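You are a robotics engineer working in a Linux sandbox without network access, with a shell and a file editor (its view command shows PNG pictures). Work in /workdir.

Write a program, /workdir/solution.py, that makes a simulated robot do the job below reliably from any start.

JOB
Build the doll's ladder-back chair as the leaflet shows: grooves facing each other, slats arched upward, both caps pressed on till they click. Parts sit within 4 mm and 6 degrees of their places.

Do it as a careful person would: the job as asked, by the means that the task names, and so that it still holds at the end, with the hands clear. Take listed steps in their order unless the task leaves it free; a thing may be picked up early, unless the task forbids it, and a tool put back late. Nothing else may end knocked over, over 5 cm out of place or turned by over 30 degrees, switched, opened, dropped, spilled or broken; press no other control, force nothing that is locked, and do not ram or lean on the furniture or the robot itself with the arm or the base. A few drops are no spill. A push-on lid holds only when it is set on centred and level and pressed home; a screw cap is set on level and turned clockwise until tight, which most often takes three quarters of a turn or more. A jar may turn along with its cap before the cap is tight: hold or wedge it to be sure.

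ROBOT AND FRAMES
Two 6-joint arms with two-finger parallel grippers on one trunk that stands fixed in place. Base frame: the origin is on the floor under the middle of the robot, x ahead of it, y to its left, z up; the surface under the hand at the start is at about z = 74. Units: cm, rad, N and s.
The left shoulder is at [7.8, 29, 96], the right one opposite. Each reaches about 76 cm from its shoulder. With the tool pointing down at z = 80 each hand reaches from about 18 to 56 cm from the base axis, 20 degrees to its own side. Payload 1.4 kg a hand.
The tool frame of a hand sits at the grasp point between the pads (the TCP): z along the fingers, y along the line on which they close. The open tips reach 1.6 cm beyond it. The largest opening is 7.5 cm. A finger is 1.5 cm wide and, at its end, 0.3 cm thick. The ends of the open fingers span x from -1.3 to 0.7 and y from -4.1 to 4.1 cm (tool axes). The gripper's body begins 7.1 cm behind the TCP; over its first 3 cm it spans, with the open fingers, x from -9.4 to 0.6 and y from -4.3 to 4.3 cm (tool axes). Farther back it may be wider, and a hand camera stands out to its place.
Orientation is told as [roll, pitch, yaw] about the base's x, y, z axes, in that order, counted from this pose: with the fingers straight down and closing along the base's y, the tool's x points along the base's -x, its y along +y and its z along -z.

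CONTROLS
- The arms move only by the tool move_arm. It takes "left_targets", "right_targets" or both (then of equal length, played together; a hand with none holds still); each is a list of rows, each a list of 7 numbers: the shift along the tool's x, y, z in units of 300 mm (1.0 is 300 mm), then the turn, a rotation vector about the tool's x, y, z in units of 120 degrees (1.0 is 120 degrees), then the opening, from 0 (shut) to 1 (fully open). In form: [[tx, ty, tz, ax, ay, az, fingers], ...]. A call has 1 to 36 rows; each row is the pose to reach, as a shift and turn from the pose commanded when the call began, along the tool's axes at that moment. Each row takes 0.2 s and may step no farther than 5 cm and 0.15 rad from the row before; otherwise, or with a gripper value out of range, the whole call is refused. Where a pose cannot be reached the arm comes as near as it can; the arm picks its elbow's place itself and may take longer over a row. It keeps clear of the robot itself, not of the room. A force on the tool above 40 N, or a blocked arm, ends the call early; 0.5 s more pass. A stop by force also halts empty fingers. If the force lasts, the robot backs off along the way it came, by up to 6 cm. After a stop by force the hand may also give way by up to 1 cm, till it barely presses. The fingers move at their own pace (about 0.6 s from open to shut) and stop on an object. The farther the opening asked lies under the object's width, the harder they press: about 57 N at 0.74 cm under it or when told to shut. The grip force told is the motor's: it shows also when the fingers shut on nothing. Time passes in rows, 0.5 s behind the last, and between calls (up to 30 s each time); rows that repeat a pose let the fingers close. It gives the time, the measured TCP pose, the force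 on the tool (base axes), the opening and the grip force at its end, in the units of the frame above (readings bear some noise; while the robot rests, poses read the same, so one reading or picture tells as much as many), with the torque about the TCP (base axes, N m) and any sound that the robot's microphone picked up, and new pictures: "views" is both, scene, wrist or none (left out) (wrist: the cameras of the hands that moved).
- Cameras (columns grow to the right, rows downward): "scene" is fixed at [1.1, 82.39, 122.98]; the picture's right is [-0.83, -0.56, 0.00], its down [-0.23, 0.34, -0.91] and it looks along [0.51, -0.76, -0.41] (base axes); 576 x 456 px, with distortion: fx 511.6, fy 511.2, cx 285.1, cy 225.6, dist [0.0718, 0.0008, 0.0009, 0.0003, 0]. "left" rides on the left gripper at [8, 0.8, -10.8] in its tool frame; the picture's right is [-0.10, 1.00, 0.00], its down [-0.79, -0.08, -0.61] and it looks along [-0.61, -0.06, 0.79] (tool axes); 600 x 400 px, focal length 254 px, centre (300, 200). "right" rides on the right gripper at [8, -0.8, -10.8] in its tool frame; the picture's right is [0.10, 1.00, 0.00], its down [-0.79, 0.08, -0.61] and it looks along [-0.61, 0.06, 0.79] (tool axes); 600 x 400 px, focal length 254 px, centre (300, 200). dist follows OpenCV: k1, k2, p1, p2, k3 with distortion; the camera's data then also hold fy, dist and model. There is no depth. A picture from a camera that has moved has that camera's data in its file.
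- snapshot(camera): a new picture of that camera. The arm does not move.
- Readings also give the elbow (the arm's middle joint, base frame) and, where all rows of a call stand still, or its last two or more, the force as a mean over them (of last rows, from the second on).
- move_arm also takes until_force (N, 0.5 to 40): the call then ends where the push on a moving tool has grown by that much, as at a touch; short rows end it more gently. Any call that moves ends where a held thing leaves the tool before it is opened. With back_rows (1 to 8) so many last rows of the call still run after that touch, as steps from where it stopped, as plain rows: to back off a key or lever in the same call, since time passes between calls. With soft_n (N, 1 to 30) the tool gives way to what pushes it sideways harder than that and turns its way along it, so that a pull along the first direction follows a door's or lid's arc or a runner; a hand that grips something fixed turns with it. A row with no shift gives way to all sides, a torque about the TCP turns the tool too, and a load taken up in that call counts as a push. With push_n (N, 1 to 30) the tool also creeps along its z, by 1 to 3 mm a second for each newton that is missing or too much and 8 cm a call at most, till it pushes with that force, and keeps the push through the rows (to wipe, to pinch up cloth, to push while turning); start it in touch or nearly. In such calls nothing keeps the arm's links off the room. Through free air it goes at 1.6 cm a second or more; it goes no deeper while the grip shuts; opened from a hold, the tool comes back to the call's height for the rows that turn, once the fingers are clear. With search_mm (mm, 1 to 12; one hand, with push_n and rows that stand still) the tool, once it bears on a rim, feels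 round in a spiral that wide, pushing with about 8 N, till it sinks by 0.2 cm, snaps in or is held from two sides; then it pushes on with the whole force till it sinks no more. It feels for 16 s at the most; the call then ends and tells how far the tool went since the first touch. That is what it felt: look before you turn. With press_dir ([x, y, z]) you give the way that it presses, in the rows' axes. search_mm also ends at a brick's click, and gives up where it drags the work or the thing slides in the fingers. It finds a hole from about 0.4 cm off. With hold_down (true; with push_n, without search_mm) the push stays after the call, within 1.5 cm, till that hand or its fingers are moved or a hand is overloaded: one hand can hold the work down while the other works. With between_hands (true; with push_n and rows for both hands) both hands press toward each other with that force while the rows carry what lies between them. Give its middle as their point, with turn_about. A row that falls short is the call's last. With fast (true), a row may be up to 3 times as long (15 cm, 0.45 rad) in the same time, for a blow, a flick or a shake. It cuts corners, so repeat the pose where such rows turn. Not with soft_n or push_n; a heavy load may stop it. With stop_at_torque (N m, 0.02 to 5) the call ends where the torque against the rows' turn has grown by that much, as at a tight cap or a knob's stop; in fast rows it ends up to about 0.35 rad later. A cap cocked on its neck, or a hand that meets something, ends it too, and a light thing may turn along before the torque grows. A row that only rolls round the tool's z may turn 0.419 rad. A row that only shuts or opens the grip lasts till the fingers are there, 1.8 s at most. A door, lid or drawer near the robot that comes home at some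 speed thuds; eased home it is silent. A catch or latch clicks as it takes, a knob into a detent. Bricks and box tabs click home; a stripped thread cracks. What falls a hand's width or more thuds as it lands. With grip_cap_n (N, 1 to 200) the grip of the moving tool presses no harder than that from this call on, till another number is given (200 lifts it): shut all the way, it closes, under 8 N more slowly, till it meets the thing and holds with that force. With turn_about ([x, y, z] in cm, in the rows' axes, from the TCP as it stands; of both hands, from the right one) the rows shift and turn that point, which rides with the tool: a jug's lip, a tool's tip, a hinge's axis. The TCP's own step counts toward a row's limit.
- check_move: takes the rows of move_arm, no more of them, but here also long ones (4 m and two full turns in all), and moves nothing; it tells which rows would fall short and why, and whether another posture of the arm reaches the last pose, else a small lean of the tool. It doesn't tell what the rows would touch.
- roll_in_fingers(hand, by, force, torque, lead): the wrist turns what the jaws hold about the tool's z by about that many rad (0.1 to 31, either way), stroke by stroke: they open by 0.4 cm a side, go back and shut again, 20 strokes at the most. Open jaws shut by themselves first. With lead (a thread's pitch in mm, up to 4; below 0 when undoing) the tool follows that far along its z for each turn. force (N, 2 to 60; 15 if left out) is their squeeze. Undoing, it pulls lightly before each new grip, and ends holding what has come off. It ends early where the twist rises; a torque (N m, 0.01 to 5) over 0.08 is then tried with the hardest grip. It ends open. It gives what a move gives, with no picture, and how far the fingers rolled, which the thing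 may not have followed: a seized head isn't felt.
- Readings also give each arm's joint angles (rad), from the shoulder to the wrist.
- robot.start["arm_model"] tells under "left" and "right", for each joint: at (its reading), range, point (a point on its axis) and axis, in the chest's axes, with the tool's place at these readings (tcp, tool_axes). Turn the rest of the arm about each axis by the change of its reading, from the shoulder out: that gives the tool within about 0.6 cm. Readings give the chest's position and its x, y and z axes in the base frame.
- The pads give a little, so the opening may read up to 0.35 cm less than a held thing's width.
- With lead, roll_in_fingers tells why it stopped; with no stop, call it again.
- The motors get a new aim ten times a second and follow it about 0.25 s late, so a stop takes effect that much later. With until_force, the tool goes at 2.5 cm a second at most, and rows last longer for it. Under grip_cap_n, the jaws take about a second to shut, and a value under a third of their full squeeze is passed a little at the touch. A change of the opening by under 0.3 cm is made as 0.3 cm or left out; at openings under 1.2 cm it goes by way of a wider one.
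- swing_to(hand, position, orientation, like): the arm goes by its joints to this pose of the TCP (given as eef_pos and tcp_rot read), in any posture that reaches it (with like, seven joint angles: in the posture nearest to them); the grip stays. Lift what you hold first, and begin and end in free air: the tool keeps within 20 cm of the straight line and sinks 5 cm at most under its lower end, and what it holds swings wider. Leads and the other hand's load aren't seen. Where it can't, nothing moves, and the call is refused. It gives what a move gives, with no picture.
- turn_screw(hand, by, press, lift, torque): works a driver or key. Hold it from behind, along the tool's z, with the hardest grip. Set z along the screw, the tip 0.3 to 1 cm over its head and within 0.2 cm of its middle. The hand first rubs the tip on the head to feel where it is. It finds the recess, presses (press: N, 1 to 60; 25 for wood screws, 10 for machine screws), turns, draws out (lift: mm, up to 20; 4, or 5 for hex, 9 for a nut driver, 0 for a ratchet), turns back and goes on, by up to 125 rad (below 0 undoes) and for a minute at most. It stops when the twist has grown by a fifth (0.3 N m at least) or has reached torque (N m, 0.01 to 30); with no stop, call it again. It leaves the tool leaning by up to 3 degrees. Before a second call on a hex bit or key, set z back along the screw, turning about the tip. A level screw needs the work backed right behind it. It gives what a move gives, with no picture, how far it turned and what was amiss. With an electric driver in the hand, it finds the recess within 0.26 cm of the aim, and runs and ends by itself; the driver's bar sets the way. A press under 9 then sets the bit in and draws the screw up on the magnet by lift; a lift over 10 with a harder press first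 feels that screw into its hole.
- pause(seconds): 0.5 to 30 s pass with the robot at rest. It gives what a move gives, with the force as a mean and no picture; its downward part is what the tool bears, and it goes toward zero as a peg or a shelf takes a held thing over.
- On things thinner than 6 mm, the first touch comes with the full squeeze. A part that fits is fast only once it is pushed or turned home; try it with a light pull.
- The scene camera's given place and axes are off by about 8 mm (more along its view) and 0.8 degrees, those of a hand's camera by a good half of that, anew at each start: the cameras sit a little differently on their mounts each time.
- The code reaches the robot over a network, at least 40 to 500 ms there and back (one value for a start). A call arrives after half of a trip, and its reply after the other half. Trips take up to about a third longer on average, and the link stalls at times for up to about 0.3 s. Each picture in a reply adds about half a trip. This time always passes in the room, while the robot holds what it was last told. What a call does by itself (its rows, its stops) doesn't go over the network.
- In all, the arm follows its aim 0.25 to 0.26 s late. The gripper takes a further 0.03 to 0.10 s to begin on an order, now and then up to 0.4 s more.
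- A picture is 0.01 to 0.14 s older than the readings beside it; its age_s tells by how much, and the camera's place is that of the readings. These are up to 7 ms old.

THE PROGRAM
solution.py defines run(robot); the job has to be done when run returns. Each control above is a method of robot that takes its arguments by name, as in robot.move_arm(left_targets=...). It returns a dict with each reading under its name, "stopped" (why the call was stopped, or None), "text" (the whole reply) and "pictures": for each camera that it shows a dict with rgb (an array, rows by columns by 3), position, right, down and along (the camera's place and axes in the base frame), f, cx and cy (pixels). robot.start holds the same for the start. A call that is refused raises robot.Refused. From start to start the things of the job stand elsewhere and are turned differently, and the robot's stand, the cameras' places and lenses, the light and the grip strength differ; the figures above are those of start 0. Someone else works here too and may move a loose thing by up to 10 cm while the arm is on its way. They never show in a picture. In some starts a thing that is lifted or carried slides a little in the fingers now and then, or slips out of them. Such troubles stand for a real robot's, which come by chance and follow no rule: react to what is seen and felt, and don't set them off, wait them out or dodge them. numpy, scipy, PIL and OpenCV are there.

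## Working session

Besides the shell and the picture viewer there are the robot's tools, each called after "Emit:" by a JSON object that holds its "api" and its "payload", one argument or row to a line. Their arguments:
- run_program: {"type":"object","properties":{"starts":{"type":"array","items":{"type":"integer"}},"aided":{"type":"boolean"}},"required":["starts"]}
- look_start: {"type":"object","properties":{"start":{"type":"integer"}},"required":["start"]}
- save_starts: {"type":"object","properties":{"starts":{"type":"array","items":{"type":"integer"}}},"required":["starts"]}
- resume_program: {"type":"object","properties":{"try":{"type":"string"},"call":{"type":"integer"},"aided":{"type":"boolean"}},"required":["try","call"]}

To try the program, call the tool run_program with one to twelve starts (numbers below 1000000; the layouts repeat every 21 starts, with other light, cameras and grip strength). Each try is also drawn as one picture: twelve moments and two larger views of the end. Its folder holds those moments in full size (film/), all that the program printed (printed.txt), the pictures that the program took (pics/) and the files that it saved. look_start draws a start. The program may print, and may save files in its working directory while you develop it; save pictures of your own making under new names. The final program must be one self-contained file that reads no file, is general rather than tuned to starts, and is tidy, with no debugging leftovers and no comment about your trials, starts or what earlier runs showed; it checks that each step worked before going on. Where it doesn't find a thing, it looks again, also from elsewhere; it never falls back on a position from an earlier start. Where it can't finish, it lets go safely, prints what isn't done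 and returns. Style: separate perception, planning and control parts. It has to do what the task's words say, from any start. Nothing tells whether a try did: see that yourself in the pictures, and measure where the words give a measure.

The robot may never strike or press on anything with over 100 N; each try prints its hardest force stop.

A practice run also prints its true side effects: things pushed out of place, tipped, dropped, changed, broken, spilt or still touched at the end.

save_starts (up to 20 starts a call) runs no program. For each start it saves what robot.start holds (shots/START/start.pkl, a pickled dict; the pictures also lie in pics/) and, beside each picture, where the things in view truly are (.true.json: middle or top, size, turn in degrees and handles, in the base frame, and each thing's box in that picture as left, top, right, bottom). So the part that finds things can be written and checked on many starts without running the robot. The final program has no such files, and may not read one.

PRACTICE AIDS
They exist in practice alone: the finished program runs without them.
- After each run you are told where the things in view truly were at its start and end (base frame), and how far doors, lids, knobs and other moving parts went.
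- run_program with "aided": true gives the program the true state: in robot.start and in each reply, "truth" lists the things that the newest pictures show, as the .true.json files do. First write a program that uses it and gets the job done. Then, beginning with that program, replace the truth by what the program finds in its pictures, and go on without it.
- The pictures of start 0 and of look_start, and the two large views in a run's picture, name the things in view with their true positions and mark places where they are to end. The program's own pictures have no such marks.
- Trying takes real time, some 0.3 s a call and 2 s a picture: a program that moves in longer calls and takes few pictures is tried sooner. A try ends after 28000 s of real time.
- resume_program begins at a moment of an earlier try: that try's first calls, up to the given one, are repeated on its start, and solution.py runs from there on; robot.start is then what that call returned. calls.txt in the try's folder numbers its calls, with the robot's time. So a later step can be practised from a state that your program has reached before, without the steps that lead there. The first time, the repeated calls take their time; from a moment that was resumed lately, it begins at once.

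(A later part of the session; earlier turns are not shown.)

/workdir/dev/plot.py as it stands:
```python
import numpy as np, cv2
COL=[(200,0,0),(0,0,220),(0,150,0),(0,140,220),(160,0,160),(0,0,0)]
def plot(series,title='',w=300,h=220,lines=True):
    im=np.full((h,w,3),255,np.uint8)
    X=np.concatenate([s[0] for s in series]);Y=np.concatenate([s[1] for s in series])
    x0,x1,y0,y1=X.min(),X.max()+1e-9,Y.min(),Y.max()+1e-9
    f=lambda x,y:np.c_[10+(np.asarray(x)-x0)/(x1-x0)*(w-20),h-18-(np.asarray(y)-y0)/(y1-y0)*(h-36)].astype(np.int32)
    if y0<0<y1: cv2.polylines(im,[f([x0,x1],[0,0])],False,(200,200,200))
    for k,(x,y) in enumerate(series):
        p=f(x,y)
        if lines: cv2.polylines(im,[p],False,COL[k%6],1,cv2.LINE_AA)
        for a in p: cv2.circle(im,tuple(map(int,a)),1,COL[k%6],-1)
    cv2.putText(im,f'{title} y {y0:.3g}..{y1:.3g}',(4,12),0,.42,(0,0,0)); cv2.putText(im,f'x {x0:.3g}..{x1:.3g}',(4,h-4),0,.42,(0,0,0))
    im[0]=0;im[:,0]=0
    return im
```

```bash
cd /workdir && cat dev/vis0.py && cat dev/mont.py
```

```text
from base import *
import json
np.set_printoptions(precision=2, suppress=True, linewidth=170)

class Shape:
    """Boxes for occlusion and straight edges for fitting."""
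    def __init__(self):
        self.boxes, self.lines = [], []
    def solid(self, x, y, z):
        self.boxes.append([sorted(x), sorted(y), sorted(z)])
    def line(self, *pts):
        for a, b in zip(pts, pts[1:]): self.lines.append((a, b))
    def ring(self, x, y, z):
        self.line((x[0], y[0], z), (x[1], y[0], z), (x[1], y[1], z), (x[0], y[1], z), (x[0], y[0], z))
    def uprights(self, x, y, z):
        for a in x:
            for b in y: self.line((a, b, z[0]), (a, b, z[1]))
    def box(self, x, y, z, top=True, bottom=True):
        self.solid(x, y, z); self.uprights(x, y, z)
        if top: self.ring(x, y, z[1])
        if bottom: self.ring(x, y, z[0])
    def done(self, step, counts=None):
        L = np.array(self.lines, float); d = L[:, 1] - L[:, 0]; n = np.linalg.norm(d, axis=1)
        self.counts = np.maximum(1, (n / step).round().astype(int)) if counts is None else counts
        self.edge = np.repeat(np.arange(len(L)), self.counts)
        t = np.concatenate([(np.arange(c) + 0.5) / c for c in self.counts])
        self.pts = L[self.edge, 0] + t[:, None] * d[self.edge]
        self.tan = (d / self.counts[:, None])[self.edge]
        self.B = np.array(self.boxes, float)
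        return self

FP = dict(w=5.0, yb=4.4, yf=-4.4, h=8.5, li=3.2, ly=2.6, zs=7.3, sx=4.1, sy=3.5, s=0.5, rx=3.9, r0=-3.8, r1=2.0, rz=8.0,
          f0=3.6, f1=4.9, g0=-4.3, g1=-3.0, a0=2.7, a1=3.3, b0=3.9, b1=4.4, c0=-0.3, c1=0.2, d0=2.75, d1=3.25, e0=4.3, e1=4.9, k0=-3.9, k1=-3.4)
def frame_shape(P=FP, counts=None):
    globals().update({'_' + k: v for k, v in P.items()})
    S = Shape()
    S.ring((-_w, _w), (_yf, _yb), _h)
    S.ring((-_rx, _rx), (_r0, _r1), _h); S.ring((-_rx, _rx), (_r0, _r1), _rz)
    S.solid((-_w, _w), (_yf, _yb), (_zs, _rz)); S.solid((-_w, _w), (_yf, _r0), (_zs, _h)); S.solid((-_w, _w), (_r1, _yb), (_zs, _h))
    S.line((-_w, _ly, _zs), (-_w, _yf, _zs), (_w, _yf, _zs), (_w, _ly, _zs)); S.line((-_li, _yb, _zs), (_li, _yb, _zs))
    for m in (-1, 1):
        S.solid((m * _rx, m * _w), (_yf, _yb), (_zs, _h))
        S.ring((m * _sx - _s, m * _sx + _s), (_sy - _s, _sy + _s), _h)
        S.box((m * _li, m * _w), (_ly, _yb), (0, _zs), top=False)
        S.box((m * _f0, m * _f1), (_g0, _g1), (0, _zs), top=False)
        S.uprights([m * _w], (_yf, _yb), (_zs, _h))
        S.solid((m * _b0, m * _b1), (_g1, _ly), (_a0, _a1))
        for x in (_b0, _b1):
            for z in (_a0, _a1): S.line((m * x, _g1, z), (m * x, _ly, z))
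    for x, ys, zs in ((_b0, (_c0, _c1), (_d0, _d1)), (_f0, (_k0, _k1), (_e0, _e1))):
        S.solid((-x, x), ys, zs)
        for y in ys:
            for z in zs: S.line((-x, y, z), (x, y, z))
    return S.done(0.15, counts)

PP = dict(w=0.75, t=0.45, z0=1.8, z1=14.9, g=0.25, gx=0.25, gz=3.8, pr=0.25, top=15.7)
def post_shape(P=PP, counts=None):
    globals().update({'_' + k: v for k, v in P.items()})
    S = Shape()
    S.box((-_t, _t), (-_t, _t), (0, _z0), top=False)
    S.ring((-_w, _w), (-_w, _w), _z0); S.uprights((-_w, _w), (-_w, _w), (_z0, _z1))
    S.line((_w, _g, _z1), (_w, _w, _z1), (-_w, _w, _z1), (-_w, -_w, _z1), (_w, -_w, _z1), (_w, -_g, _z1), (_gx, -_g, _z1), (_gx, _g, _z1), (_w, _g, _z1), (_w, _g, _gz), (_w, -_g, _gz), (_w, -_g, _z1))
    S.solid((-_w, _gx), (-_w, _w), (_z0, _z1)); S.solid((-_w, _w), (-_w, _w), (_z0, _gz))
    for m in (-1, 1): S.solid((-_w, _w), (m * _g, m * _w), (_z0, _z1))
    S.solid((-_pr, _pr), (-_pr, _pr), (_z1, _top))
    return S.done(0.15, counts)

SP = dict(l=3.85, i=3.4, t=0.2, h=3.6, z0=0.9, z1=2.1, a=1.2, a1=1.2, s=3.4)
def slat_shape(P=SP, counts=None):
    globals().update({'_' + k: v for k, v in P.items()})
    S = Shape()
    for m in (-1, 1):
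        S.solid((m * _i, m * _l), (-_t, _t), (0, _h))
        S.ring((m * _i, m * _l), (-_t, _t), 0); S.ring((m * _i, m * _l), (-_t, _t), _h)
        S.uprights([m * _l], (-_t, _t), (0, _h)); S.uprights([m * _i], (-_t, _t), (0, _z0)); S.uprights([m * _i], (-_t, _t), (_z1, _h))
    xs = np.linspace(-_i, _i, 17); up = 0.5 + 0.5 * np.cos(np.pi * xs / _s)
    for y in (-_t, _t):
        S.line(*[(x, y, _z0 + _a * u) for x, u in zip(xs, up)]); S.line(*[(x, y, _z1 + _a1 * u) for x, u in zip(xs, up)])
    for k in range(16):
        S.solid((xs[k] - .03, xs[k + 1] + .03), (-_t, _t), (_z0 + _a * max(up[k:k + 2]), _z1 + _a1 * min(up[k:k + 2])))
    return S.done(0.15, counts)

BP = dict(x=12, y=12.5, h=0.8, s=1.15, sh=2.6, rx=4.5, ry=0.85, rh=1.5)
def board_shape(side, P=BP, counts=None):
    globals().update({'_' + k: v for k, v in P.items()})
    S = Shape()
    S.solid((-_x, _x), (-_y, _y), (0, _h)); S.ring((-_x, _x), (-_y, _y), _h)
    S.box((6 * side - _s, 6 * side + _s), (6 - _s, 6 + _s), (_h, _sh))
    if side > 0:
        for y in (-7, 0, 7): S.box((-5 - _rx, -5 + _rx), (y - _ry, y + _ry), (_h, _rh))
    return S.done(0.3, counts)

class Node:
    def __init__(self, name, T, parent=None, shape=None):
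        self.name, self.T, self.parent, self.shape = name, T.copy(), parent, shape
    @property
    def W(self): return self.T if self.parent is None else self.parent.W @ self.T
    def under(self, other): return self is other or (self.parent is not None and self.parent.under(other))

def apply(T, p): return p @ T[:3, :3].T + T[:3, 3]

class View:
    def __init__(self, pic, node):
        self.rgb = pic['rgb']; self.img = self.rgb.astype(np.float32); self.node = node
        self.f, self.c = pic['f'], np.array([pic['cx'], pic['cy']]) - 0.5
        self.mask = np.zeros(self.rgb.shape[:2], bool)
    def project(self, p):
        c = apply(inv(self.node.W), p); z = np.maximum(c[..., 2:], 0.1)
        return c[..., :2] / z * self.f + self.c, c[..., 2]

def hidden(eye, pts, bodies, eps=0.02):
    out = np.zeros(len(pts), bool)
    for b in bodies:
        I = inv(b.W); o = apply(I, eye); d = apply(I, pts) - o
        d = np.where(np.abs(d) < 1e-9, 1e-9, d)
        t0 = (b.shape.B[None, :, :, 0] + eps - o) / d[:, None]; t1 = (b.shape.B[None, :, :, 1] - eps - o) / d[:, None]
        a = np.minimum(t0, t1).max(2); z = np.maximum(t0, t1).min(2)
        out |= ((a < z) & (a < 1) & (z > 0)).any(1)
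    return out

def samples(view, body, bodies):
    p = apply(body.W, body.shape.pts); t = body.shape.tan @ body.W[:3, :3].T
    uv, z = view.project(p); d = view.project(p + t)[0] - uv; L = np.linalg.norm(d, axis=1)
    H, W = view.mask.shape
    ok = (z > 2) & (uv[:, 0] > 3) & (uv[:, 0] < W - 4) & (uv[:, 1] > 3) & (uv[:, 1] < H - 4) & (L > 0.05)
    i = np.flatnonzero(ok)
    i = i[~view.mask[uv[i, 1].round().astype(int), uv[i, 0].round().astype(int)]]
    i = i[~hidden(view.node.W[:3, 3], p[i], bodies)]
    n = np.c_[-d[i, 1], d[i, 0]] / L[i, None]
    return i, uv[i], n, np.minimum(L[i] / 2, 1)

def peaks(view, uv, n, R):
    s = np.arange(-R - 1, R + 1.01, 0.5); t = np.c_[n[:, 1], -n[:, 0]]
    prof = 0
    for k in (-0.8, 0, 0.8):
        g = (uv[:, None] + k * t[:, None] + s[None, :, None] * n[:, None]).astype(np.float32)
        prof = prof + cv2.remap(view.img, g[..., 0], g[..., 1], cv2.INTER_CUBIC, borderMode=cv2.BORDER_REPLICATE) / 3
    g = np.linalg.norm(prof[:, 2:] - prof[:, :-2], axis=2)
    a, b, c = g[:, :-2], g[:, 1:-1], g[:, 2:]
    off = s[2:-2] + 0.25 * np.clip((c - a) / np.maximum(2 * b - a - c, 1e-6), -1, 1)
    con = b / (np.linalg.norm(prof[:, 2:-2], axis=2) + 30)
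    w = np.where((b > a) & (b >= c), con ** 2 / (con ** 2 + 0.08 ** 2), 0)
    return off, w

def choose(off, w, pred, sig):
    r = w * np.exp(-0.5 * ((off - pred[:, None]) / sig) ** 2); tot = r.sum(1)
    return (r * off).sum(1) / (tot + 1e-9), tot / (tot + 0.15)

def fit(views, bodies, free, sigmas=(4, 2.5, 1.5, 1, 0.7, 0.6), use=None):
    nodes = list(free); T0 = [n.T.copy() for n in nodes]
    S = np.concatenate([np.maximum(np.r_[free[n][:3], np.radians(free[n][3:])], 1e-6) for n in nodes]); x = np.zeros(len(S))
    for sig in sigmas:
        Js, O, Wt, Lw = [], [], [], []
        for v in views:
            C = v.node.W
            for b in (use or bodies):
                i, uv, n, lw = samples(v, b, bodies)
                if not len(i): continue
                off, w = peaks(v, uv, n, np.ceil(3 * sig))
                p = apply(b.W, b.shape.pts[i]); c = apply(inv(C), p)
                g = np.c_[n, -(n * c[:, :2]).sum(1) / c[:, 2]] * (v.f / c[:, 2:]) @ C[:3, :3].T
                J = np.zeros((len(i), len(S)))
                for k, nd in enumerate(nodes):
                    sg = int(b.under(nd)) - int(v.node.under(nd))
                    if sg:
                        N = nd.W; J[:, 6 * k:6 * k + 6] = sg * np.c_[g @ N[:3, :3], np.cross(p - N[:3, 3], g) @ N[:3, :3]]
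                Js.append(J); O.append(off); Wt.append(w); Lw.append(lw)
        J, O, Wt, Lw = map(np.concatenate, (Js, O, Wt, Lw)); d = np.zeros(len(S))
        for _ in range(8):
            m, w = choose(O, Wt, J @ d, sig); ww = w * Lw / (2 * sig) ** 2
            d = np.linalg.solve((J * ww[:, None]).T @ J + np.diag(S ** -2.), J.T @ (ww * m) - x / S ** 2)
        x += d
        for k, nd in enumerate(nodes): nd.T = nd.T @ pose(rot(d[6 * k + 3:6 * k + 6]), d[6 * k:6 * k + 3])
    return (w * Lw).sum() / Lw.sum()

def overlay(view, bodies, sc=2, crop=None):
    im = cv2.resize(view.rgb[..., ::-1], None, fx=sc, fy=sc, interpolation=cv2.INTER_CUBIC)
    for b in bodies:
        i, uv, n, lw = samples(view, b, bodies)
        for u in (uv + 0.5) * sc - 0.5: im[int(round(u[1])), int(round(u[0]))] = (0, 255, 0) if sc < 4 else (255, 255, 0)
    if crop is not None:
        u = (view.project(np.asarray(crop[0], float))[0] * sc).astype(int); r = int(crop[1] * sc)
        im = cv2.getRectSubPix(im, (2 * r + 1, 2 * r + 1), (float(np.clip(u[0], 0, im.shape[1] - 1)), float(np.clip(u[1], 0, im.shape[0] - 1))))
    return np.ascontiguousarray(im[::-1, ::-1])
def sheet(path, ims, cols):
    ims = list(ims)
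    while len(ims) % cols: ims.append(ims[0] * 0)
    cv2.imwrite(path, np.vstack([np.hstack(ims[i:i + cols]) for i in range(0, len(ims), cols)]))

def world_of(truth):
    out = []
    for t in truth:
        T = pose(Rz(t['yaw']), t['centre'][:2] + [t['foot_top_z'][0]])
        sh = {'doll chair frame': frame_shape, 'grooved post': post_shape, 'arched slat': slat_shape, 'parts board': lambda: board_shape(np.sign(t['centre'][1]))}.get(t['name'])
        if sh: out.append(Node(t['name'], T, None, sh()))
    return out

def edge_maps(view):
    if not hasattr(view, '_dt'):
        im = cv2.GaussianBlur(np.log(view.img + 25), (0, 0), 0.8)
        gx = cv2.Sobel(im, -1, 1, 0) / 8; gy = cv2.Sobel(im, -1, 0, 1) / 8
        k = (gx ** 2 + gy ** 2).argmax(2)[..., None]
        gx = np.take_along_axis(gx, k, 2)[..., 0]; gy = np.take_along_axis(gy, k, 2)[..., 0]
        e = cv2.Canny((gx * 1e4).astype(np.int16), (gy * 1e4).astype(np.int16), 200, 400, L2gradient=True) > 0
        e &= ~view.mask
        a = np.arctan2(gy, gx); out = []
        for j in range(12):
            m = e & (np.abs(np.sin(a - j * np.pi / 12)) < 0.33)
            out.append(cv2.distanceTransform((~m).astype(np.uint8), cv2.DIST_L2, 3))
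        view._dt = np.array(out)
    return view._dt

def jacobian(v, b, p, n, nodes):
    C = v.node.W; c = apply(inv(C), p)
    g = np.c_[n, -(n * c[:, :2]).sum(1) / c[:, 2]] * (v.f / c[:, 2:]) @ C[:3, :3].T
    J = np.zeros((len(p), 6 * len(nodes)))
    for k, nd in enumerate(nodes):
        sg = int(b.under(nd)) - int(v.node.under(nd))
        if sg:
            N = nd.W; J[:, 6 * k:6 * k + 6] = sg * np.c_[g @ N[:3, :3], np.cross(p - N[:3, 3], g) @ N[:3, :3]]
    return J

def search(v, bodies, free, use=None, N=1500):
    nodes = list(free); rng = np.random.default_rng(0); dt = edge_maps(v)
    S = np.concatenate([np.r_[free[n][:3], np.radians(free[n][3:])] for n in nodes])
    U, JU, JV, O, LW = [], [], [], [], []
    for b in (use or bodies):
        i, uv, n, lw = samples(v, b, bodies); p = apply(b.W, b.shape.pts[i])
        U.append(uv); LW.append(lw); O.append(np.round(np.arctan2(n[:, 1], n[:, 0]) / np.pi * 12).astype(int) % 12)
        JU.append(jacobian(v, b, p, n * 0 + [1, 0], nodes)); JV.append(jacobian(v, b, p, n * 0 + [0, 1], nodes))
    U, JU, JV, O, LW = map(np.concatenate, (U, JU, JV, O, LW))
    if LW.sum() < 10: return 0
    i = rng.choice(len(U), 300, p=LW / LW.sum()); U, JU, JV, O = U[i], JU[i] * S, JV[i] * S, O[i]
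    X = rng.normal(size=(N * 3, len(S))); Hs = (JU.T @ JU + JV.T @ JV) / len(U)
    for sig in (6, 5, 4, 3, 3, 2, 2, 1.5, 1.5):
        u = np.clip(U[:, 0] + X @ JU.T + .5, 0, dt.shape[2] - 1).astype(int); w = np.clip(U[:, 1] + X @ JV.T + .5, 0, dt.shape[1] - 1).astype(int)
        sc = (1 / (1 + (dt[O, w, u] / sig) ** 2)).mean(1) - 0.002 * (X ** 2).sum(1)
        best = X[np.argsort(-sc)[:N // 15]]
        L = np.linalg.cholesky(np.linalg.inv(Hs / (0.5 * sig) ** 2 + 4 * np.eye(len(S))))
        X = np.r_[best, np.repeat(best, 14, 0) + rng.normal(size=(14 * len(best), len(S))) @ L.T]
    d = best[0] * S
    for k, nd in enumerate(nodes): nd.T = nd.T @ pose(rot(d[6 * k + 3:6 * k + 6]), d[6 * k:6 * k + 3])
    return sc.max()
FP.update({'w': 5.0, 'yb': 4.37, 'yf': -4.37, 'h': 8.5, 'li': 3.41, 'ly': 2.62, 'zs': 7.26, 'sx': 4.15, 'sy': 3.49, 's': 0.53, 'rx': 3.85, 'r0': -3.57, 'r1': 2.15, 'rz': 7.94, 'f0': 3.81, 'f1': 4.9, 'g0': -4.31, 'g1': -3.12, 'a0': 2.64, 'a1': 3.29, 'b0': 4.09, 'b1': 4.51, 'c0': -0.33, 'c1': 0.1, 'd0': 2.77, 'd1': 3.17, 'e0': 4.05, 'e1': 4.7, 'k0': -3.92, 'k1': -3.45})
PP.update({'w': 0.74, 't': 0.48, 'z0': 1.9, 'z1': 14.87, 'g': 0.26, 'gx': 0.33, 'gz': 3.87})
SP.update({'l': 3.84, 'i': 3.43, 't': 0.2, 'h': 3.58, 'z0': 0.9, 'z1': 2.08, 'a': 1.17, 'a1': 1.27, 's': 3.42})
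BP.update({'h': 0.78, 's': 1.27, 'sh': 2.56, 'rx': 4.39, 'ry': 0.73, 'rh': 1.56})
import sys,cv2,numpy as np
# mont.py out cols scale files[:x0,y0,x1,y1]...   (wrist pictures are turned upright)
out,cols,sc=sys.argv[1],int(sys.argv[2]),float(sys.argv[3])
ims=[]
for f in sys.argv[4:]:
    f,_,c=f.partition(':')
    im=cv2.imread(f)
    if 'left' in f or 'right' in f: im=im[::-1,::-1]
    if c:
        x0,y0,x1,y1=map(int,c.split(',')); im=im[y0:y1,x0:x1]
    im=cv2.resize(np.ascontiguousarray(im),None,fx=sc,fy=sc,interpolation=cv2.INTER_CUBIC if sc>1 else cv2.INTER_AREA)
    cv2.putText(im,f.split('/')[-1][:-4],(3,14),0,0.5,(0,255,0),1)
    ims.append(im)
h=max(i.shape[0] for i in ims); w=max(i.shape[1] for i in ims)
ims=[cv2.copyMakeBorder(i,0,h-i.shape[0],0,w-i.shape[1],0) for i in ims]
while len(ims)%cols: ims.append(ims[0]*0)
cv2.imwrite(out,np.vstack([np.hstack(ims[i:i+cols]) for i in range(0,len(ims),cols)]))
```

View /workdir/start0/pics/000_scene.png

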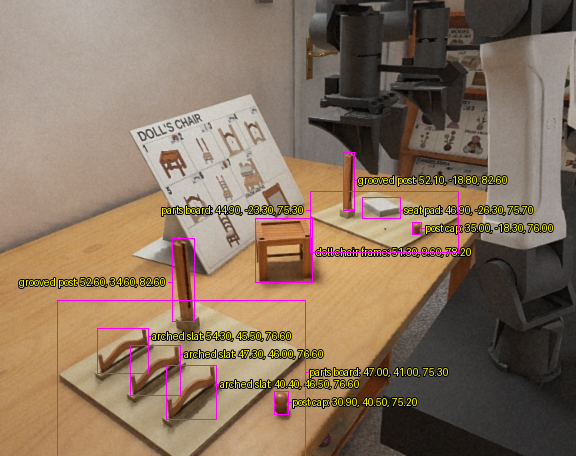

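```bash
cd /workdir && cat dev/e3.py dev/e4.py dev/e5.py; cat shots/0/pics/000_left.true.json | head -80; python -c "
import pickle;s=pickle.load(open('shots/0/start.pkl','rb'));print(s['arm_model']);print(s['text'])"
```

```text
FP.update({'w': 5.0, 'yb': 4.37, 'yf': -4.37, 'h': 8.5, 'li': 3.41, 'ly': 2.62, 'zs': 7.26, 'sx': 4.15, 'sy': 3.49, 's': 0.53, 'rx': 3.85, 'r0': -3.57, 'r1': 2.15, 'rz': 7.94, 'f0': 3.81, 'f1': 4.9, 'g0': -4.31, 'g1': -3.12, 'a0': 2.64, 'a1': 3.29, 'b0': 4.09, 'b1': 4.51, 'c0': -0.33, 'c1': 0.1, 'd0': 2.77, 'd1': 3.17, 'e0': 4.05, 'e1': 4.7, 'k0': -3.92, 'k1': -3.45})
PP.update({'w': 0.74, 't': 0.48, 'z0': 1.9, 'z1': 14.87, 'g': 0.26, 'gx': 0.33, 'gz': 3.87})
SP.update({'l': 3.84, 'i': 3.43, 't': 0.2, 'h': 3.58, 'z0': 0.9, 'z1': 2.08, 'a': 1.17, 'a1': 1.27, 's': 3.42})
BP.update({'h': 0.78, 's': 1.27, 'sh': 2.56, 'rx': 4.39, 'ry': 0.73, 'rh': 1.56})

def aim(g, h, p, pitch, dyaw=0.0):
    s = g.chain[h].pt[0]
    yaw = np.degrees(np.arctan2(p[1] - s[1], p[0] - s[0])) + dyaw
    return pose(Rz(yaw) @ Ry(-pitch) @ DOWN, p)
def tool(p, yaw, pitch): return pose(Rz(yaw) @ Ry(-pitch) @ DOWN, p)
def up(T, dz): return pose(T[:3, :3], T[:3, 3] + [0, 0, dz])
def back(T, d): return T @ pose(p=(0, 0, -d))

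def play(g, tag, paths, **kw):
    for h, P in paths.items():
        rows = []
        for T in P:
            d = inv(g.cmd[h]) @ T
            rows.append([float(x) for x in np.r_[d[:3, 3] / 30, rotvec(d[:3, :3]) / np.radians(120), g.open[h]]])
        kw[h + '_targets'] = rows
    g.r = g.robot.move_arm(**kw)
    for h, P in paths.items(): g.cmd[h] = P[-1].copy()
    g.note(tag, g.r)
    if g.r['stopped']: print(tag, g.r['stopped'])

def run(robot):
    g = Rig(robot)
    for h in g.cmd: g.cmd[h][:3, :3] = DOWN
    H = ('left', 'right')
    bodies = world_of(robot.start['truth'])
    def err(h):
        p = g.r['pictures'][h]; hand = Node('h', g.tcp(h)); v = View(p, Node('c', inv(hand.T) @ cam_of(p), hand))
        im = cv2.GaussianBlur(v.img, (0, 0), 1); m = (im.max(2) < 90) & (im[..., 0] - im[..., 2] < 25)
        v.mask = cv2.dilate(cv2.morphologyEx(m.astype(np.uint8), cv2.MORPH_OPEN, np.ones((9, 9))), np.ones((7, 7))) > 0
        search(v, bodies, {hand: [.7, .7, .7, 2, 2, 2]}); fit([v], bodies, {hand: [.6, .6, .6, 3, 3, 3]}, (2, 1.5, 1, .7))
        return inv(hand.T) @ g.tcp(h)
    try:
        g.move('b', left=aim(g, 'left', (38, 15, 78), 35), right=aim(g, 'right', (35, -3, 82), 40, 25), opening=0, views='wrist')
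        T = g.cmd['left'].copy()
        for dz in (1, 2, 2.5, 3, 3.5, 4, 4.5, 5, 5.5, 6, 7, 6, 5, 4, 3, 2, 0):
            play(g, 'press', {'left': [up(T, -dz)]}, views='wrist' if dz in (2, 4, 7) else 'none')
        g.move('until', left=up(T, -7), step=0.4, until_force=4); print(g.r['text'][:300])
        g.move('hold', left=g.cmd['left'])
        g.move('up', left=up(g.cmd['left'], 1))
        R = g.cmd['left'][:3, :3]
        play(g, 'push', {'left': [g.cmd['left']] * 20}, push_n=15, press_dir=[float(x) for x in R.T @ [0, 0, -1]]); print(g.r['text'])
        g.r = robot.pause(seconds=1); g.note('pause', g.r)
        g.move('hold', left=g.cmd['left'])
        g.move('up', left=up(g.cmd['left'], 10))
        g.cmd['left'] = g.tcp('left')
        GP = tool((52.1, -18.8, 84), -13, 45)
        GS = tool((40.4, 46.5, 78.2), -94, 30)
        g.move('c', left=tool((34, 36, 96), -45, 20), right=tool((38, -16, 90), 0, 40), opening=1)
        g.move('d', left=up(back(GS, 3), 4), right=back(GP, 5), views='wrist')
        E = {h: err(h) for h in H}
        g.move('e', left=GS @ E['left'], right=GP @ E['right'], opening=0.4, step=1, views='wrist')
        g.move('shut', left=g.cmd['left'], right=g.cmd['right'], opening=0, hold=4, views='wrist')
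        g.move('lift', left=up(g.cmd['left'], 6), right=up(g.cmd['right'], 6), step=0.6, views='wrist')
        g.move('f', left=tool((33, 30, 98), -60, 35), right=tool((36, -16, 98), 30, 45))
        g.move('g', left=tool((35, 3, 93), -60, 50), right=tool((38, -4, 97), 50, 45), views='wrist')
        g.move('g2', left=tool((37, 2, 92), -50, 50), right=tool((32, -2.5, 97), 50, 45), views='wrist')
        g.move('g3', left=tool((36, 8, 93), -20, 40), right=tool((32, -6, 97), 65, 45), views='wrist')
        g.move('g4', left=tool((36, 8, 100), -70, 50), right=tool((40, -10, 96), 15, 45), views='wrist')
    finally:
        g.save()

FP.update({'w': 5.0, 'yb': 4.37, 'yf': -4.37, 'h': 8.5, 'li': 3.41, 'ly': 2.62, 'zs': 7.26, 'sx': 4.15, 'sy': 3.49, 's': 0.53, 'rx': 3.85, 'r0': -3.57, 'r1': 2.15, 'rz': 7.94, 'f0': 3.81, 'f1': 4.9, 'g0': -4.31, 'g1': -3.12, 'a0': 2.64, 'a1': 3.29, 'b0': 4.09, 'b1': 4.51, 'c0': -0.33, 'c1': 0.1, 'd0': 2.77, 'd1': 3.17, 'e0': 4.05, 'e1': 4.7, 'k0': -3.92, 'k1': -3.45})
PP.update({'w': 0.74, 't': 0.48, 'z0': 1.9, 'z1': 14.87, 'g': 0.26, 'gx': 0.33, 'gz': 3.87})
SP.update({'l': 3.84, 'i': 3.43, 't': 0.2, 'h': 3.58, 'z0': 0.9, 'z1': 2.08, 'a': 1.17, 'a1': 1.27, 's': 3.42})
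BP.update({'h': 0.78, 's': 1.27, 'sh': 2.56, 'rx': 4.39, 'ry': 0.73, 'rh': 1.56})

def aim(g, h, p, pitch, dyaw=0.0):
    s = g.chain[h].pt[0]
    yaw = np.degrees(np.arctan2(p[1] - s[1], p[0] - s[0])) + dyaw
    return pose(Rz(yaw) @ Ry(-pitch) @ DOWN, p)
def tool(p, yaw, pitch): return pose(Rz(yaw) @ Ry(-pitch) @ DOWN, p)
def up(T, dz): return pose(T[:3, :3], T[:3, 3] + [0, 0, dz])
def back(T, d): return T @ pose(p=(0, 0, -d))

def play(g, tag, paths, **kw):
    for h, P in paths.items():
        rows = []
        for T in P:
            d = inv(g.cmd[h]) @ T
            rows.append([float(x) for x in np.r_[d[:3, 3] / 30, rotvec(d[:3, :3]) / np.radians(120), g.open[h]]])
        kw[h + '_targets'] = rows
    g.r = g.robot.move_arm(**kw)
    for h, P in paths.items(): g.cmd[h] = P[-1].copy()
    g.note(tag, g.r)
    if g.r['stopped']: print(tag, g.r['stopped'])

def run(robot):
    g = Rig(robot)
    for h in g.cmd: g.cmd[h][:3, :3] = DOWN
    H = ('left', 'right')
    bodies = world_of(robot.start['truth'])
    def err(h):
        p = g.r['pictures'][h]; hand = Node('h', g.tcp(h)); v = View(p, Node('c', inv(hand.T) @ cam_of(p), hand))
        im = cv2.GaussianBlur(v.img, (0, 0), 1); m = (im.max(2) < 90) & (im[..., 0] - im[..., 2] < 25)
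        v.mask = cv2.dilate(cv2.morphologyEx(m.astype(np.uint8), cv2.MORPH_OPEN, np.ones((9, 9))), np.ones((7, 7))) > 0
        search(v, bodies, {hand: [.7, .7, .7, 2, 2, 2]}); fit([v], bodies, {hand: [.6, .6, .6, 3, 3, 3]}, (2, 1.5, 1, .7))
        return inv(hand.T) @ g.tcp(h)
    try:
        g.move('a', left=aim(g, 'left', (38, 12, 95), 30), right=aim(g, 'right', (36, -16, 95), 40))
        T = g.cmd['left'].copy()
        for k in range(8): play(g, 'hold1', {'left': [T]})
        for k in range(8): play(g, 'hold5', {'left': [T] * 5})
        for k in range(12): play(g, 'tiny', {'left': [up(T, 0.005 * (k % 2))]})
        for k in range(20): play(g, 'ramp', {'left': [up(T, -0.04 * k)]})
        T = g.cmd['left'].copy()
        for k in range(12): play(g, 'slow', {'left': [up(T, -0.03 * (6 * k + i + 1)) for i in range(6)]})
        T = g.cmd['left'].copy()
        for k in range(12): play(g, 'peck', {'left': [up(T, z) for z in (0.5, 1, 1, 0.7, 0.4, 0.2, 0.1, 0)]})
        for k in range(10): play(g, 'peckfast', {'left': [up(T, z) for z in (1, 1, 0)]})
        GP = tool((52.1, -18.8, 84), -13, 45)
        GC = tool((35.0, -18.3, 76.9), 22, 20)
        GS = tool((40.4, 46.5, 78.4), 86, 25)
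        g.move('c', left=tool((34, 36, 96), 45, 20), right=aim(g, 'right', (34, -18, 90), 20), opening=1)
        g.move('d', left=up(back(GS, 3), 3), right=up(back(GC, 3), 1), views='wrist'); print(g.r['text'])
        E = {h: err(h) for h in H}
        g.move('e', left=GS @ E['left'], right=GC @ E['right'], opening=0.5, step=1, views='wrist')
        g.move('shut', left=g.cmd['left'], right=g.cmd['right'], opening=0, hold=4, views='wrist')
        g.move('lift', left=up(g.cmd['left'], 6), right=up(g.cmd['right'], 6), step=0.6, views='wrist')
        g.move('f', left=tool((33, 36, 96), 30, 25), right=tool((36, -16, 90), 30, 45))
        g.move('g', left=tool((36, 5, 93), -30, 45), right=tool((38, -2, 96), 70, 60), views='wrist'); print(g.r['text'])
        g.move('g2', left=tool((38, 1, 91), -60, 60), right=tool((33, -1, 95), 60, 85), views='wrist'); print(g.r['text'])
    finally:
        g.save()

FP.update({'w': 5.0, 'yb': 4.37, 'yf': -4.37, 'h': 8.5, 'li': 3.41, 'ly': 2.62, 'zs': 7.26, 'sx': 4.15, 'sy': 3.49, 's': 0.53, 'rx': 3.85, 'r0': -3.57, 'r1': 2.15, 'rz': 7.94, 'f0': 3.81, 'f1': 4.9, 'g0': -4.31, 'g1': -3.12, 'a0': 2.64, 'a1': 3.29, 'b0': 4.09, 'b1': 4.51, 'c0': -0.33, 'c1': 0.1, 'd0': 2.77, 'd1': 3.17, 'e0': 4.05, 'e1': 4.7, 'k0': -3.92, 'k1': -3.45})
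PP.update({'w': 0.74, 't': 0.48, 'z0': 1.9, 'z1': 14.87, 'g': 0.26, 'gx': 0.33, 'gz': 3.87})
SP.update({'l': 3.84, 'i': 3.43, 't': 0.2, 'h': 3.58, 'z0': 0.9, 'z1': 2.08, 'a': 1.17, 'a1': 1.27, 's': 3.42})
BP.update({'h': 0.78, 's': 1.27, 'sh': 2.56, 'rx': 4.39, 'ry': 0.73, 'rh': 1.56})

def aim(g, h, p, pitch, dyaw=0.0):
    s = g.chain[h].pt[0]
    yaw = np.degrees(np.arctan2(p[1] - s[1], p[0] - s[0])) + dyaw
    return pose(Rz(yaw) @ Ry(-pitch) @ DOWN, p)
def tool(p, yaw, pitch): return pose(Rz(yaw) @ Ry(-pitch) @ DOWN, p)
def up(T, dz): return pose(T[:3, :3], T[:3, 3] + [0, 0, dz])
def back(T, d): return T @ pose(p=(0, 0, -d))

def play(g, tag, paths, **kw):
    for h, P in paths.items():
        rows = []
        for T in P:
            d = inv(g.cmd[h]) @ T
            rows.append([float(x) for x in np.r_[d[:3, 3] / 30, rotvec(d[:3, :3]) / np.radians(120), g.open[h]]])
        kw[h + '_targets'] = rows
    g.r = g.robot.move_arm(**kw)
    for h, P in paths.items(): g.cmd[h] = P[-1].copy()
    g.note(tag, g.r)
    if g.r['stopped']: print(tag, g.r['stopped'])

def run(robot):
    g = Rig(robot)
    for h in g.cmd: g.cmd[h][:3, :3] = DOWN
    H = ('left', 'right')
    bodies = world_of(robot.start['truth'])
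    def err(h):
        p = g.r['pictures'][h]; hand = Node('h', g.tcp(h)); v = View(p, Node('c', inv(hand.T) @ cam_of(p), hand))
        im = cv2.GaussianBlur(v.img, (0, 0), 1); m = (im.max(2) < 90) & (im[..., 0] - im[..., 2] < 25)
        v.mask = cv2.dilate(cv2.morphologyEx(m.astype(np.uint8), cv2.MORPH_OPEN, np.ones((9, 9))), np.ones((7, 7))) > 0
        search(v, bodies, {hand: [.7, .7, .7, 2, 2, 2]}); fit([v], bodies, {hand: [.6, .6, .6, 3, 3, 3]}, (2, 1.5, 1, .7))
        return inv(hand.T) @ g.tcp(h)
    try:
        F = bodies[0].T
        g.move('a', left=aim(g, 'left', (49, 10, 88), 30), right=aim(g, 'right', (34, -16, 95), 30))
        T = g.cmd['left'].copy()
        for k in (0, 1, 2, 3, 4, 5, 6, 7, 8, 7, 6, 5, 4, 3, 2, 1, 0, -1, -2, -3, -2, -1, 0, 1, 2, 3, 4):
            play(g, 'side', {'left': [T @ pose(p=(0, 0.12 * k, 0))]}, views='wrist')
        T = g.cmd['left'].copy()
        for k in range(7): play(g, 'peck', {'left': [up(T, z) for z in (0.5, 1, 1, 0.7, 0.4, 0.2, 0.1, 0)]}, views='wrist')
        G = F @ tool((4.43, -0.7, 8.5 + 1.25), -90, 20)
        g.move('b', left=up(G, 2.5), opening=0.35, views='wrist')
        E = err('left')
        g.move('c', left=up(G @ E, -1), step=0.3, until_force=4, views='wrist')
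        g.move('shut', left=g.cmd['left'], opening=0, hold=6, grip_cap_n=50)
        g.move('lift', left=up(g.cmd['left'], 1.6), step=0.5, views='wrist')
        C = g.cmd['left']
        g.move('carry', left=pose(Rz(45) @ C[:3, :3], C[:3, 3] + [-13, 0, 0]), step=1.5, views='both')
        g.move('down', left=up(g.cmd['left'], -3), step=0.3, until_force=4)
        g.move('open', left=g.cmd['left'], opening=0.35, hold=2)
        g.move('up', left=up(g.cmd['left'], 5), views='wrist')
    finally:
        g.save()
{"time_s": 0.0, "things": [{"name": "doll chair frame", "centre": [51.3, 9.6, 78.2], "size": [10.0, 8.8, 8.5], "yaw": 40.0, "tilt": 0, "foot_top_z": [74.0, 82.5], "box": [244, 170, 325, 257]}, {"name": "grooved post", "centre": [52.6, 34.6, 82.6], "size": [1.5, 1.5, 15.7], "yaw": 176.0, "tilt": 0, "foot_top_z": [74.8, 90.5], "box": [423, 205, 444, 224]}, {"name": "grooved post", "centre": [52.1, -18.8, 82.6], "size": [1.5, 1.5, 15.7], "yaw": 167.0, "tilt": 0, "foot_top_z": [74.8, 90.5], "box": [89, 214, 146, 280]}, {"name": "arched slat", "centre": [40.4, 46.5, 76.6], "size": [7.7, 0.4, 3.6], "yaw": -94.0, "tilt": 0, "foot_top_z": [74.8, 78.4], "box": [498, 136, 567, 147]}, {"name": "arched slat", "centre": [47.3, 46.0, 76.6], "size": [7.7, 0.4, 3.6], "yaw": -94.0, "tilt": 0, "foot_top_z": [74.8, 78.4], "box": [479, 176, 539, 188]}, {"name": "arched slat", "centre": [54.3, 45.5, 76.6], "size": [7.7, 0.4, 3.6], "yaw": -94.0, "tilt": 0, "foot_top_z": [74.8, 78.4], "box": [463, 208, 516, 221]}, {"name": "seat pad", "centre": [46.9, -26.3, 75.7], "size": [7.6, 5.6, 1.8], "yaw": 148.0, "tilt": 0, "foot_top_z": [74.8, 76.6], "box": [72, 170, 112, 215]}, {"name": "post cap", "centre": [30.9, 40.5, 75.2], "size": [1.9, 1.9, 2.4], "yaw": 72.0, "tilt": 0, "foot_top_z": [74.0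, 76.5], "box": [496, 61, 520, 79]}, {"name": "post cap", "centre": [35.0, -18.3, 76.0], "size": [1.9, 1.9, 2.4], "yaw": -107.0, "tilt": 0, "foot_top_z": [74.8, 77.2], "box": [85, 122, 106, 138]}, {"name": "parts board", "centre": [44.9, -23.3, 75.3], "size": [24.0, 25.0, 2.6], "yaw": -103.0, "tilt": 0, "foot_top_z": [74.0, 76.6], "box": [0, 100, 180, 235]}, {"name": "parts board", "centre": [47.0, 41.0, 75.3], "size": [24.0, 25.0, 2.6], "yaw": -94.0, "tilt": 0, "foot_top_z": [74.0, 76.6], "box": [394, 97, 594, 229]}]}{'left': {'at': [0.50073, 0.20735, 0.0, 1.46922, 1.46206, 1.5612, 0.49794], 'range': [[-2.58309, 3.01942], [-1.53589, 2.05949], [0.0, 0.0], [0.03491, 3.05433], [-1.53589, 1.53589], [0.03491, 3.10669], [-2.05949, 2.05949]], 'point': [[6.0, 30.0, -4.09], [7.75, 29.04, 0.0], [7.75, 29.04, 0.0], [12.52, 26.43, 25.83], [34.45, 14.43, 29.22], [37.93, 12.52, 21.83], [34.46, 14.38, 18.29]], 'axis': [[0.0, 0.0, -1.0], [0.4801, 0.8772, 0.0], [0.0, 0.0, 0.0], [0.4801, 0.8772, 0.0], [0.4801, 0.8772, 0.0], [0.8772, -0.4801, 0.003], [0.002, 0.0099, 1.0]], 'slides': [False, False, False, False, False, False, False], 'tcp': [30.03, 14.27, 5.19], 'tool_axes': [[-1.0, 0.0029, 0.002], [0.0029, 0.9999, -0.0099], [-0.002, -0.0099, -1.0]]}, 'right': {'at': [0.49114, 0.18989, 0.0, 1.49121, 1.45368, 1.56277, 0.48852], 'range': [[-2.58309, 3.01942], [-1.53589, 2.05949], [0.0, 0.0], [0.03491, 3.05433], [-1.53589, 1.53589], [0.03491, 3.10669], [-2.05949, 2.05949]], 'point': [[6.0, -30.0, -4.09], [7.76, -29.05, 0.0], [7.76, -29.05, 0.0], [12.16, -26.7, 25.93], [34.21, -14.91, 29.19], [37.74, -13.03, 21.82], [34.27, -14.85, 18.26]], 'axis': [[0.0, 0.0, 1.0], [-0.4716, 0.8818, 0.0], [0.0, 0.0, 0.0], [-0.4716, 0.8818, 0.0], [-0.4716, 0.8818, 0.0], [-0.8818, -0.4716, -0.0069], [0.0023, 0.0104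, -0.9999]], 'slides': [False, False, False, False, False, False, False], 'tcp': [29.9, -14.73, 5.15], 'tool_axes': [[-1.0, -0.0026, -0.0023], [-0.0026, 0.9999, 0.0104], [0.0023, 0.0104, -0.9999]]}}
time_s: 0.0
left_eef_pos: [30.03, 14.27, 101.18]
left_tcp_rot: [-0.011, 0.002, -0.004]
left_contact_force: [-0.6, -0.3, -0.6]
left_wrist_torque: [-0.03, -0.02, 0.02]
left_width: 7.5
left_grasp_force: 0.0
left_joint angles: [0.501, 0.208, 0.0, 1.47, 1.463, 1.56, 0.497]
left_elbow: [12.5, 26.41, 121.81]
right_eef_pos: [29.91, -14.72, 101.16]
right_tcp_rot: [0.01, -0.002, 0.002]
right_contact_force: [0.1, 0.1, 0.2]
right_wrist_torque: [0.02, -0.03, -0.02]
right_width: 7.5
right_grasp_force: 0.1
right_joint angles: [0.49, 0.19, 0.0, 1.491, 1.454, 1.562, 0.489]
right_elbow: [12.17, -26.71, 121.91]
chest position: [-0.0, 0.0, 95.98]
chest axes: [[1.0, 0.0, 0.0], [0.0, 1.0, 0.0], [0.0, 0.0, 1.0]]
```

```bash
cd /workdir && python dev/mont.py tmp/a.png 2 1.3 shots/0/pics/000_left.png shots/0/pics/000_right.png shots/3/pics/000_left.png shots/3/pics/000_right.png; ls runs/005_start0/pics runs/006_start0/pics runs/003_start0/pics | grep png | tr '\n' ' '
```

```text
000_left.png 000_right.png 000_scene.png 001_left.png 001_right.png 002_left.png 002_right.png 003_left.png 003_right.png 005_left.png 005_right.png 006_left.png 006_right.png 007_left.png 007_right.png 009_left.png 009_right.png 010_left.png 010_right.png 011_left.png 011_right.png 013_left.png 013_right.png 014_left.png 014_right.png 015_left.png 015_right.png 017_left.png 017_right.png 017_scene.png 018_left.png 000_left.png 000_right.png 000_scene.png 001_left.png 001_right.png 003_left.png 008_left.png 014_left.png 017_left.png 020_left.png 033_left.png 033_right.png 034_left.png 034_right.png 036_left.png 036_right.png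 037_left.png 037_right.png 040_left.png 040_right.png 042_left.png 042_right.png 043_left.png 043_right.png 044_left.png 044_right.png 000_left.png 000_right.png 000_scene.png 105_left.png 105_right.png 106_left.png 106_right.png 107_left.png 107_right.png 109_left.png 109_right.png 111_left.png 111_right.png 113_left.png 113_right.png 
```

View /workdir/tmp/a.png

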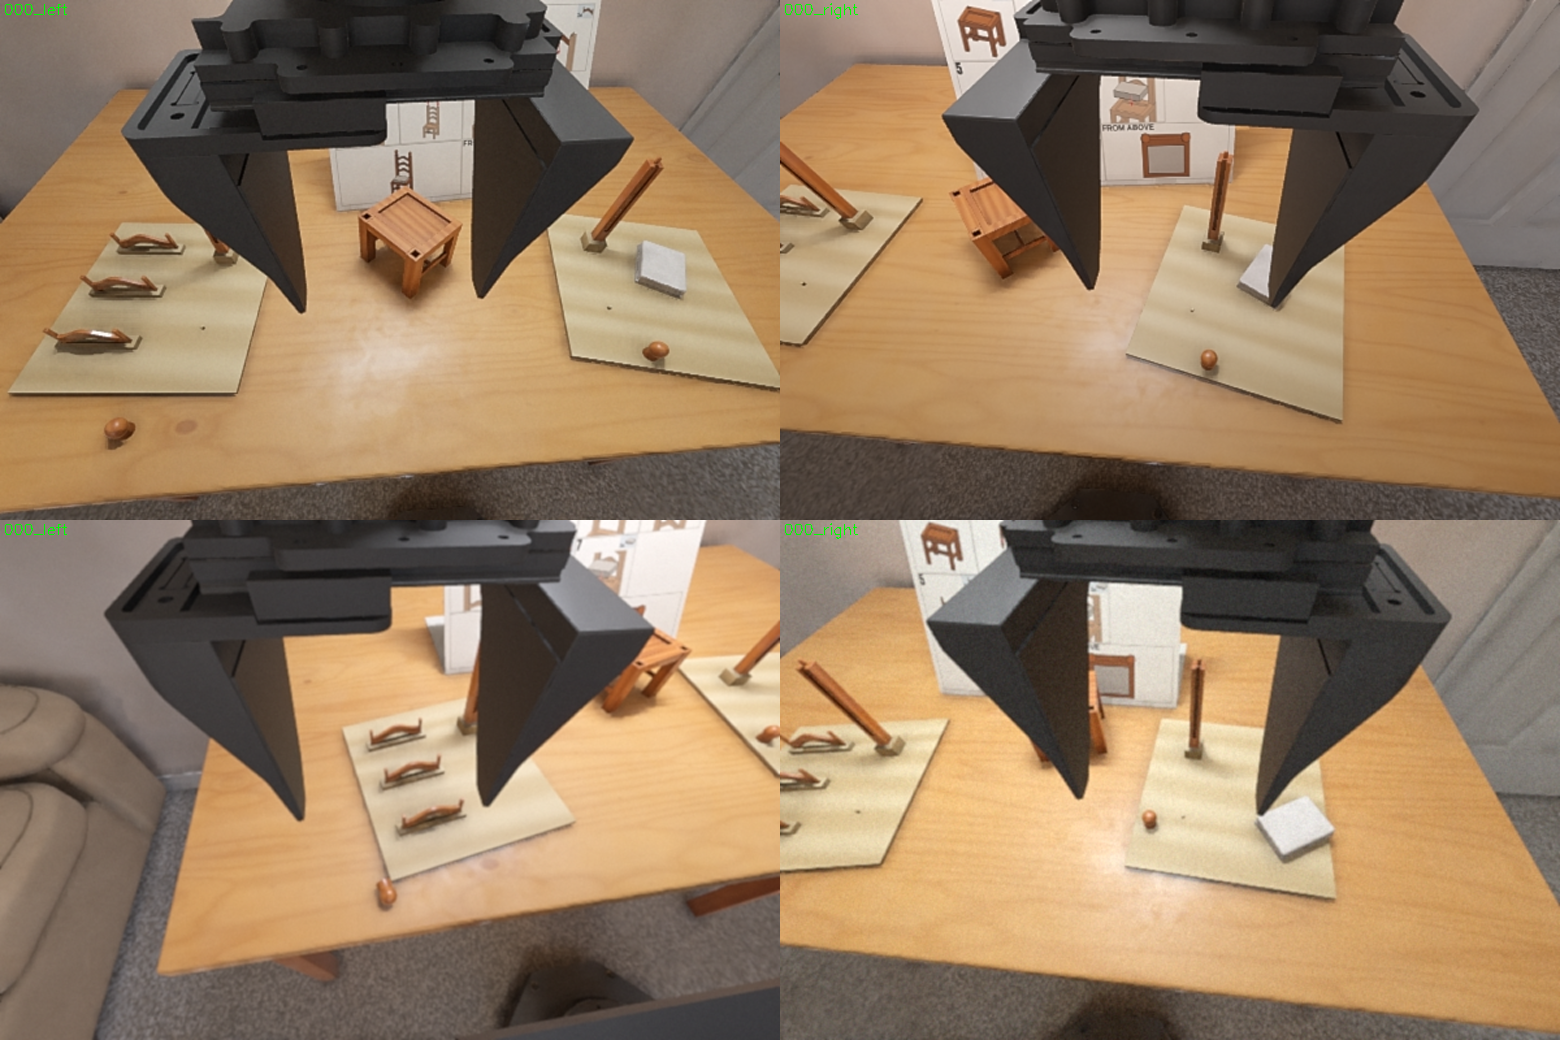

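```bash
cd /workdir && python dev/mont.py tmp/a.png 3 1.0 runs/005_start0/pics/037_right.png runs/005_start0/pics/042_right.png runs/005_start0/pics/042_left.png runs/006_start0/pics/109_left.png runs/006_start0/pics/111_right.png runs/006_start0/pics/113_left.png; cat dev/t9.py dev/t10.py
```

```text
from vis0 import *
from plot import *
def mk(r,h):
    p = r['pictures'][h]; hand = Node('h', tcp_of(r,h)); v = View(p, Node('c', inv(hand.T) @ cam_of(p), hand))
    im = cv2.GaussianBlur(v.img, (0, 0), 1); m = (im.max(2) < 90) & (im[..., 0] - im[..., 2] < 25)
    v.mask = cv2.dilate(cv2.morphologyEx(m.astype(np.uint8), cv2.MORPH_OPEN, np.ones((9, 9))), np.ones((7, 7))) > 0
    return v,hand
log=pickle.load(open(f'../runs/007_start0/log.pkl','rb'))
bodies=world_of(log[0]['r']['truth'])
h='left'; c=Chain(log[0]['r'],h); A=[]
for tag in ('side','peck'):
    L=[l for l in log if l['tag']==tag]; x=np.arange(len(L)); O=inv(L[0]['cmd'][h]@pose(Ry(-30).T.T)); D=[]
    for l in L:
        v,hand=mk(l['r'],h); rd=hand.T.copy()
        hand.T=hand.T@pose(rot(np.radians([1.2,0,-1.1])),(0,0,-.4))
        fit([v], bodies, {hand: [.6, .6, .6, 3, 3, 3]}, (3,2, 1.5, 1, .7,.6))
        D.append([np.r_[(O@T)[:3,3]*10,np.degrees(rotvec((inv(L[0]['cmd'][h])@T)[:3,:3]))] for T in (l['cmd'][h],rd,hand.T)])
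    D=np.array(D); D-=D.mean(0)
    for j in range(6): A.append(plot([(x,D[:,k,j]) for k in range(3)]+[(x,D[:,2,j]-D[:,1,j])],tag+str(j)))
    print(tag,(D[:,2]-D[:,1]).std(0),D[:,2].std(0))
sheet('../tmp/b.png',A,6)
from vis0 import *
log=pickle.load(open(f'../runs/004_start0/log.pkl','rb'))
M={h:np.mean([inv(tcp_of(l['r'],h))@cam_of(l['r']['pictures'][h]) for l in log[:5]],0) for h in ('left','right')}
print(M['left'].round(4).tolist())
def ray(X,Y,o):
    u=600-((X-o)/2.4+85); v=400-Y/2.4
    return M['left'][:3,:3]@[(u-300)/253.7,(v-200)/253.7,1]
F={'tipin':(1,360,575,1464,567),'tipout':(1,350,576,1455,568),'baseout':(1,20,245,1238,232),'kink':(1,100,358,1287,350),'padstart':(1,236,342,1420,331),'rackend':(1,508,255,1705,245),'rackstart':(1,280,250,1488,240),'kink2':(1,290,500,1415,492),
'tipin2':(-1,678,549,1546,559),'baseout2':(-1,963,253,1757,260),'basein2':(-1,834,263,1615,268),'padstart2':(-1,803,305,1601,320)}
for k,(m,X,Y,X2,Y2) in F.items():
    a,b=ray(X,Y,0),ray(X2,Y2,984)
    t=np.linalg.lstsq(np.c_[a,-b],[0,m*2.8,0],rcond=None)[0]
    print(k,M['left'][:3,3]+a*t[0]-[0,m*3.75,0])
for k,(m,X,Y) in {'far1':(1,358,520),'far2':(1,347,400),'far3':(1,328,280),'g1':(-1,667,500),'g2':(-1,666,350),'g3':(-1,670,185)}.items():
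    a=ray(X,Y,0); c=M['left'][:3,3]; print(k,c+a*(m*3.75-c[1])/a[1])
for k,(X,Y) in {'b1':(185,205),'b2':(800,178),'b3':(157,125),'b4':(823,100),'b5':(150,42),'b6':(803,20),'r':(508,265)}.items():
    a=ray(X,Y,0); c=M['left'][:3,3]; print(k,c+a*(np.sign(a[1])*4.2-c[1])/a[1],c+a*(0.5-c[0])/a[0])
# colour planes
ims=[]
for s,h in ((1,'left'),(2,'right'),(5,'right'),(8,'left'),(13,'right'),(17,'right')):
    im=pickle.load(open(f'../shots/{s}/start.pkl','rb'))['pictures'][h]['rgb']
    L=np.log(cv2.GaussianBlur(im.astype(np.float32),(0,0),0.8)+4)
    a=L[...,0]-L[...,1]; b=L[...,1]-L[...,2]
    ims+=[im[:300,:,::-1]]+[cv2.applyColorMap(np.clip(x[:300]*255,0,255).astype(np.uint8),cv2.COLORMAP_TURBO) for x in (a,b)]
sheet('../tmp/a.png',[cv2.resize(i,None,fx=.75,fy=.75,interpolation=cv2.INTER_AREA) for i in ims],3)
```

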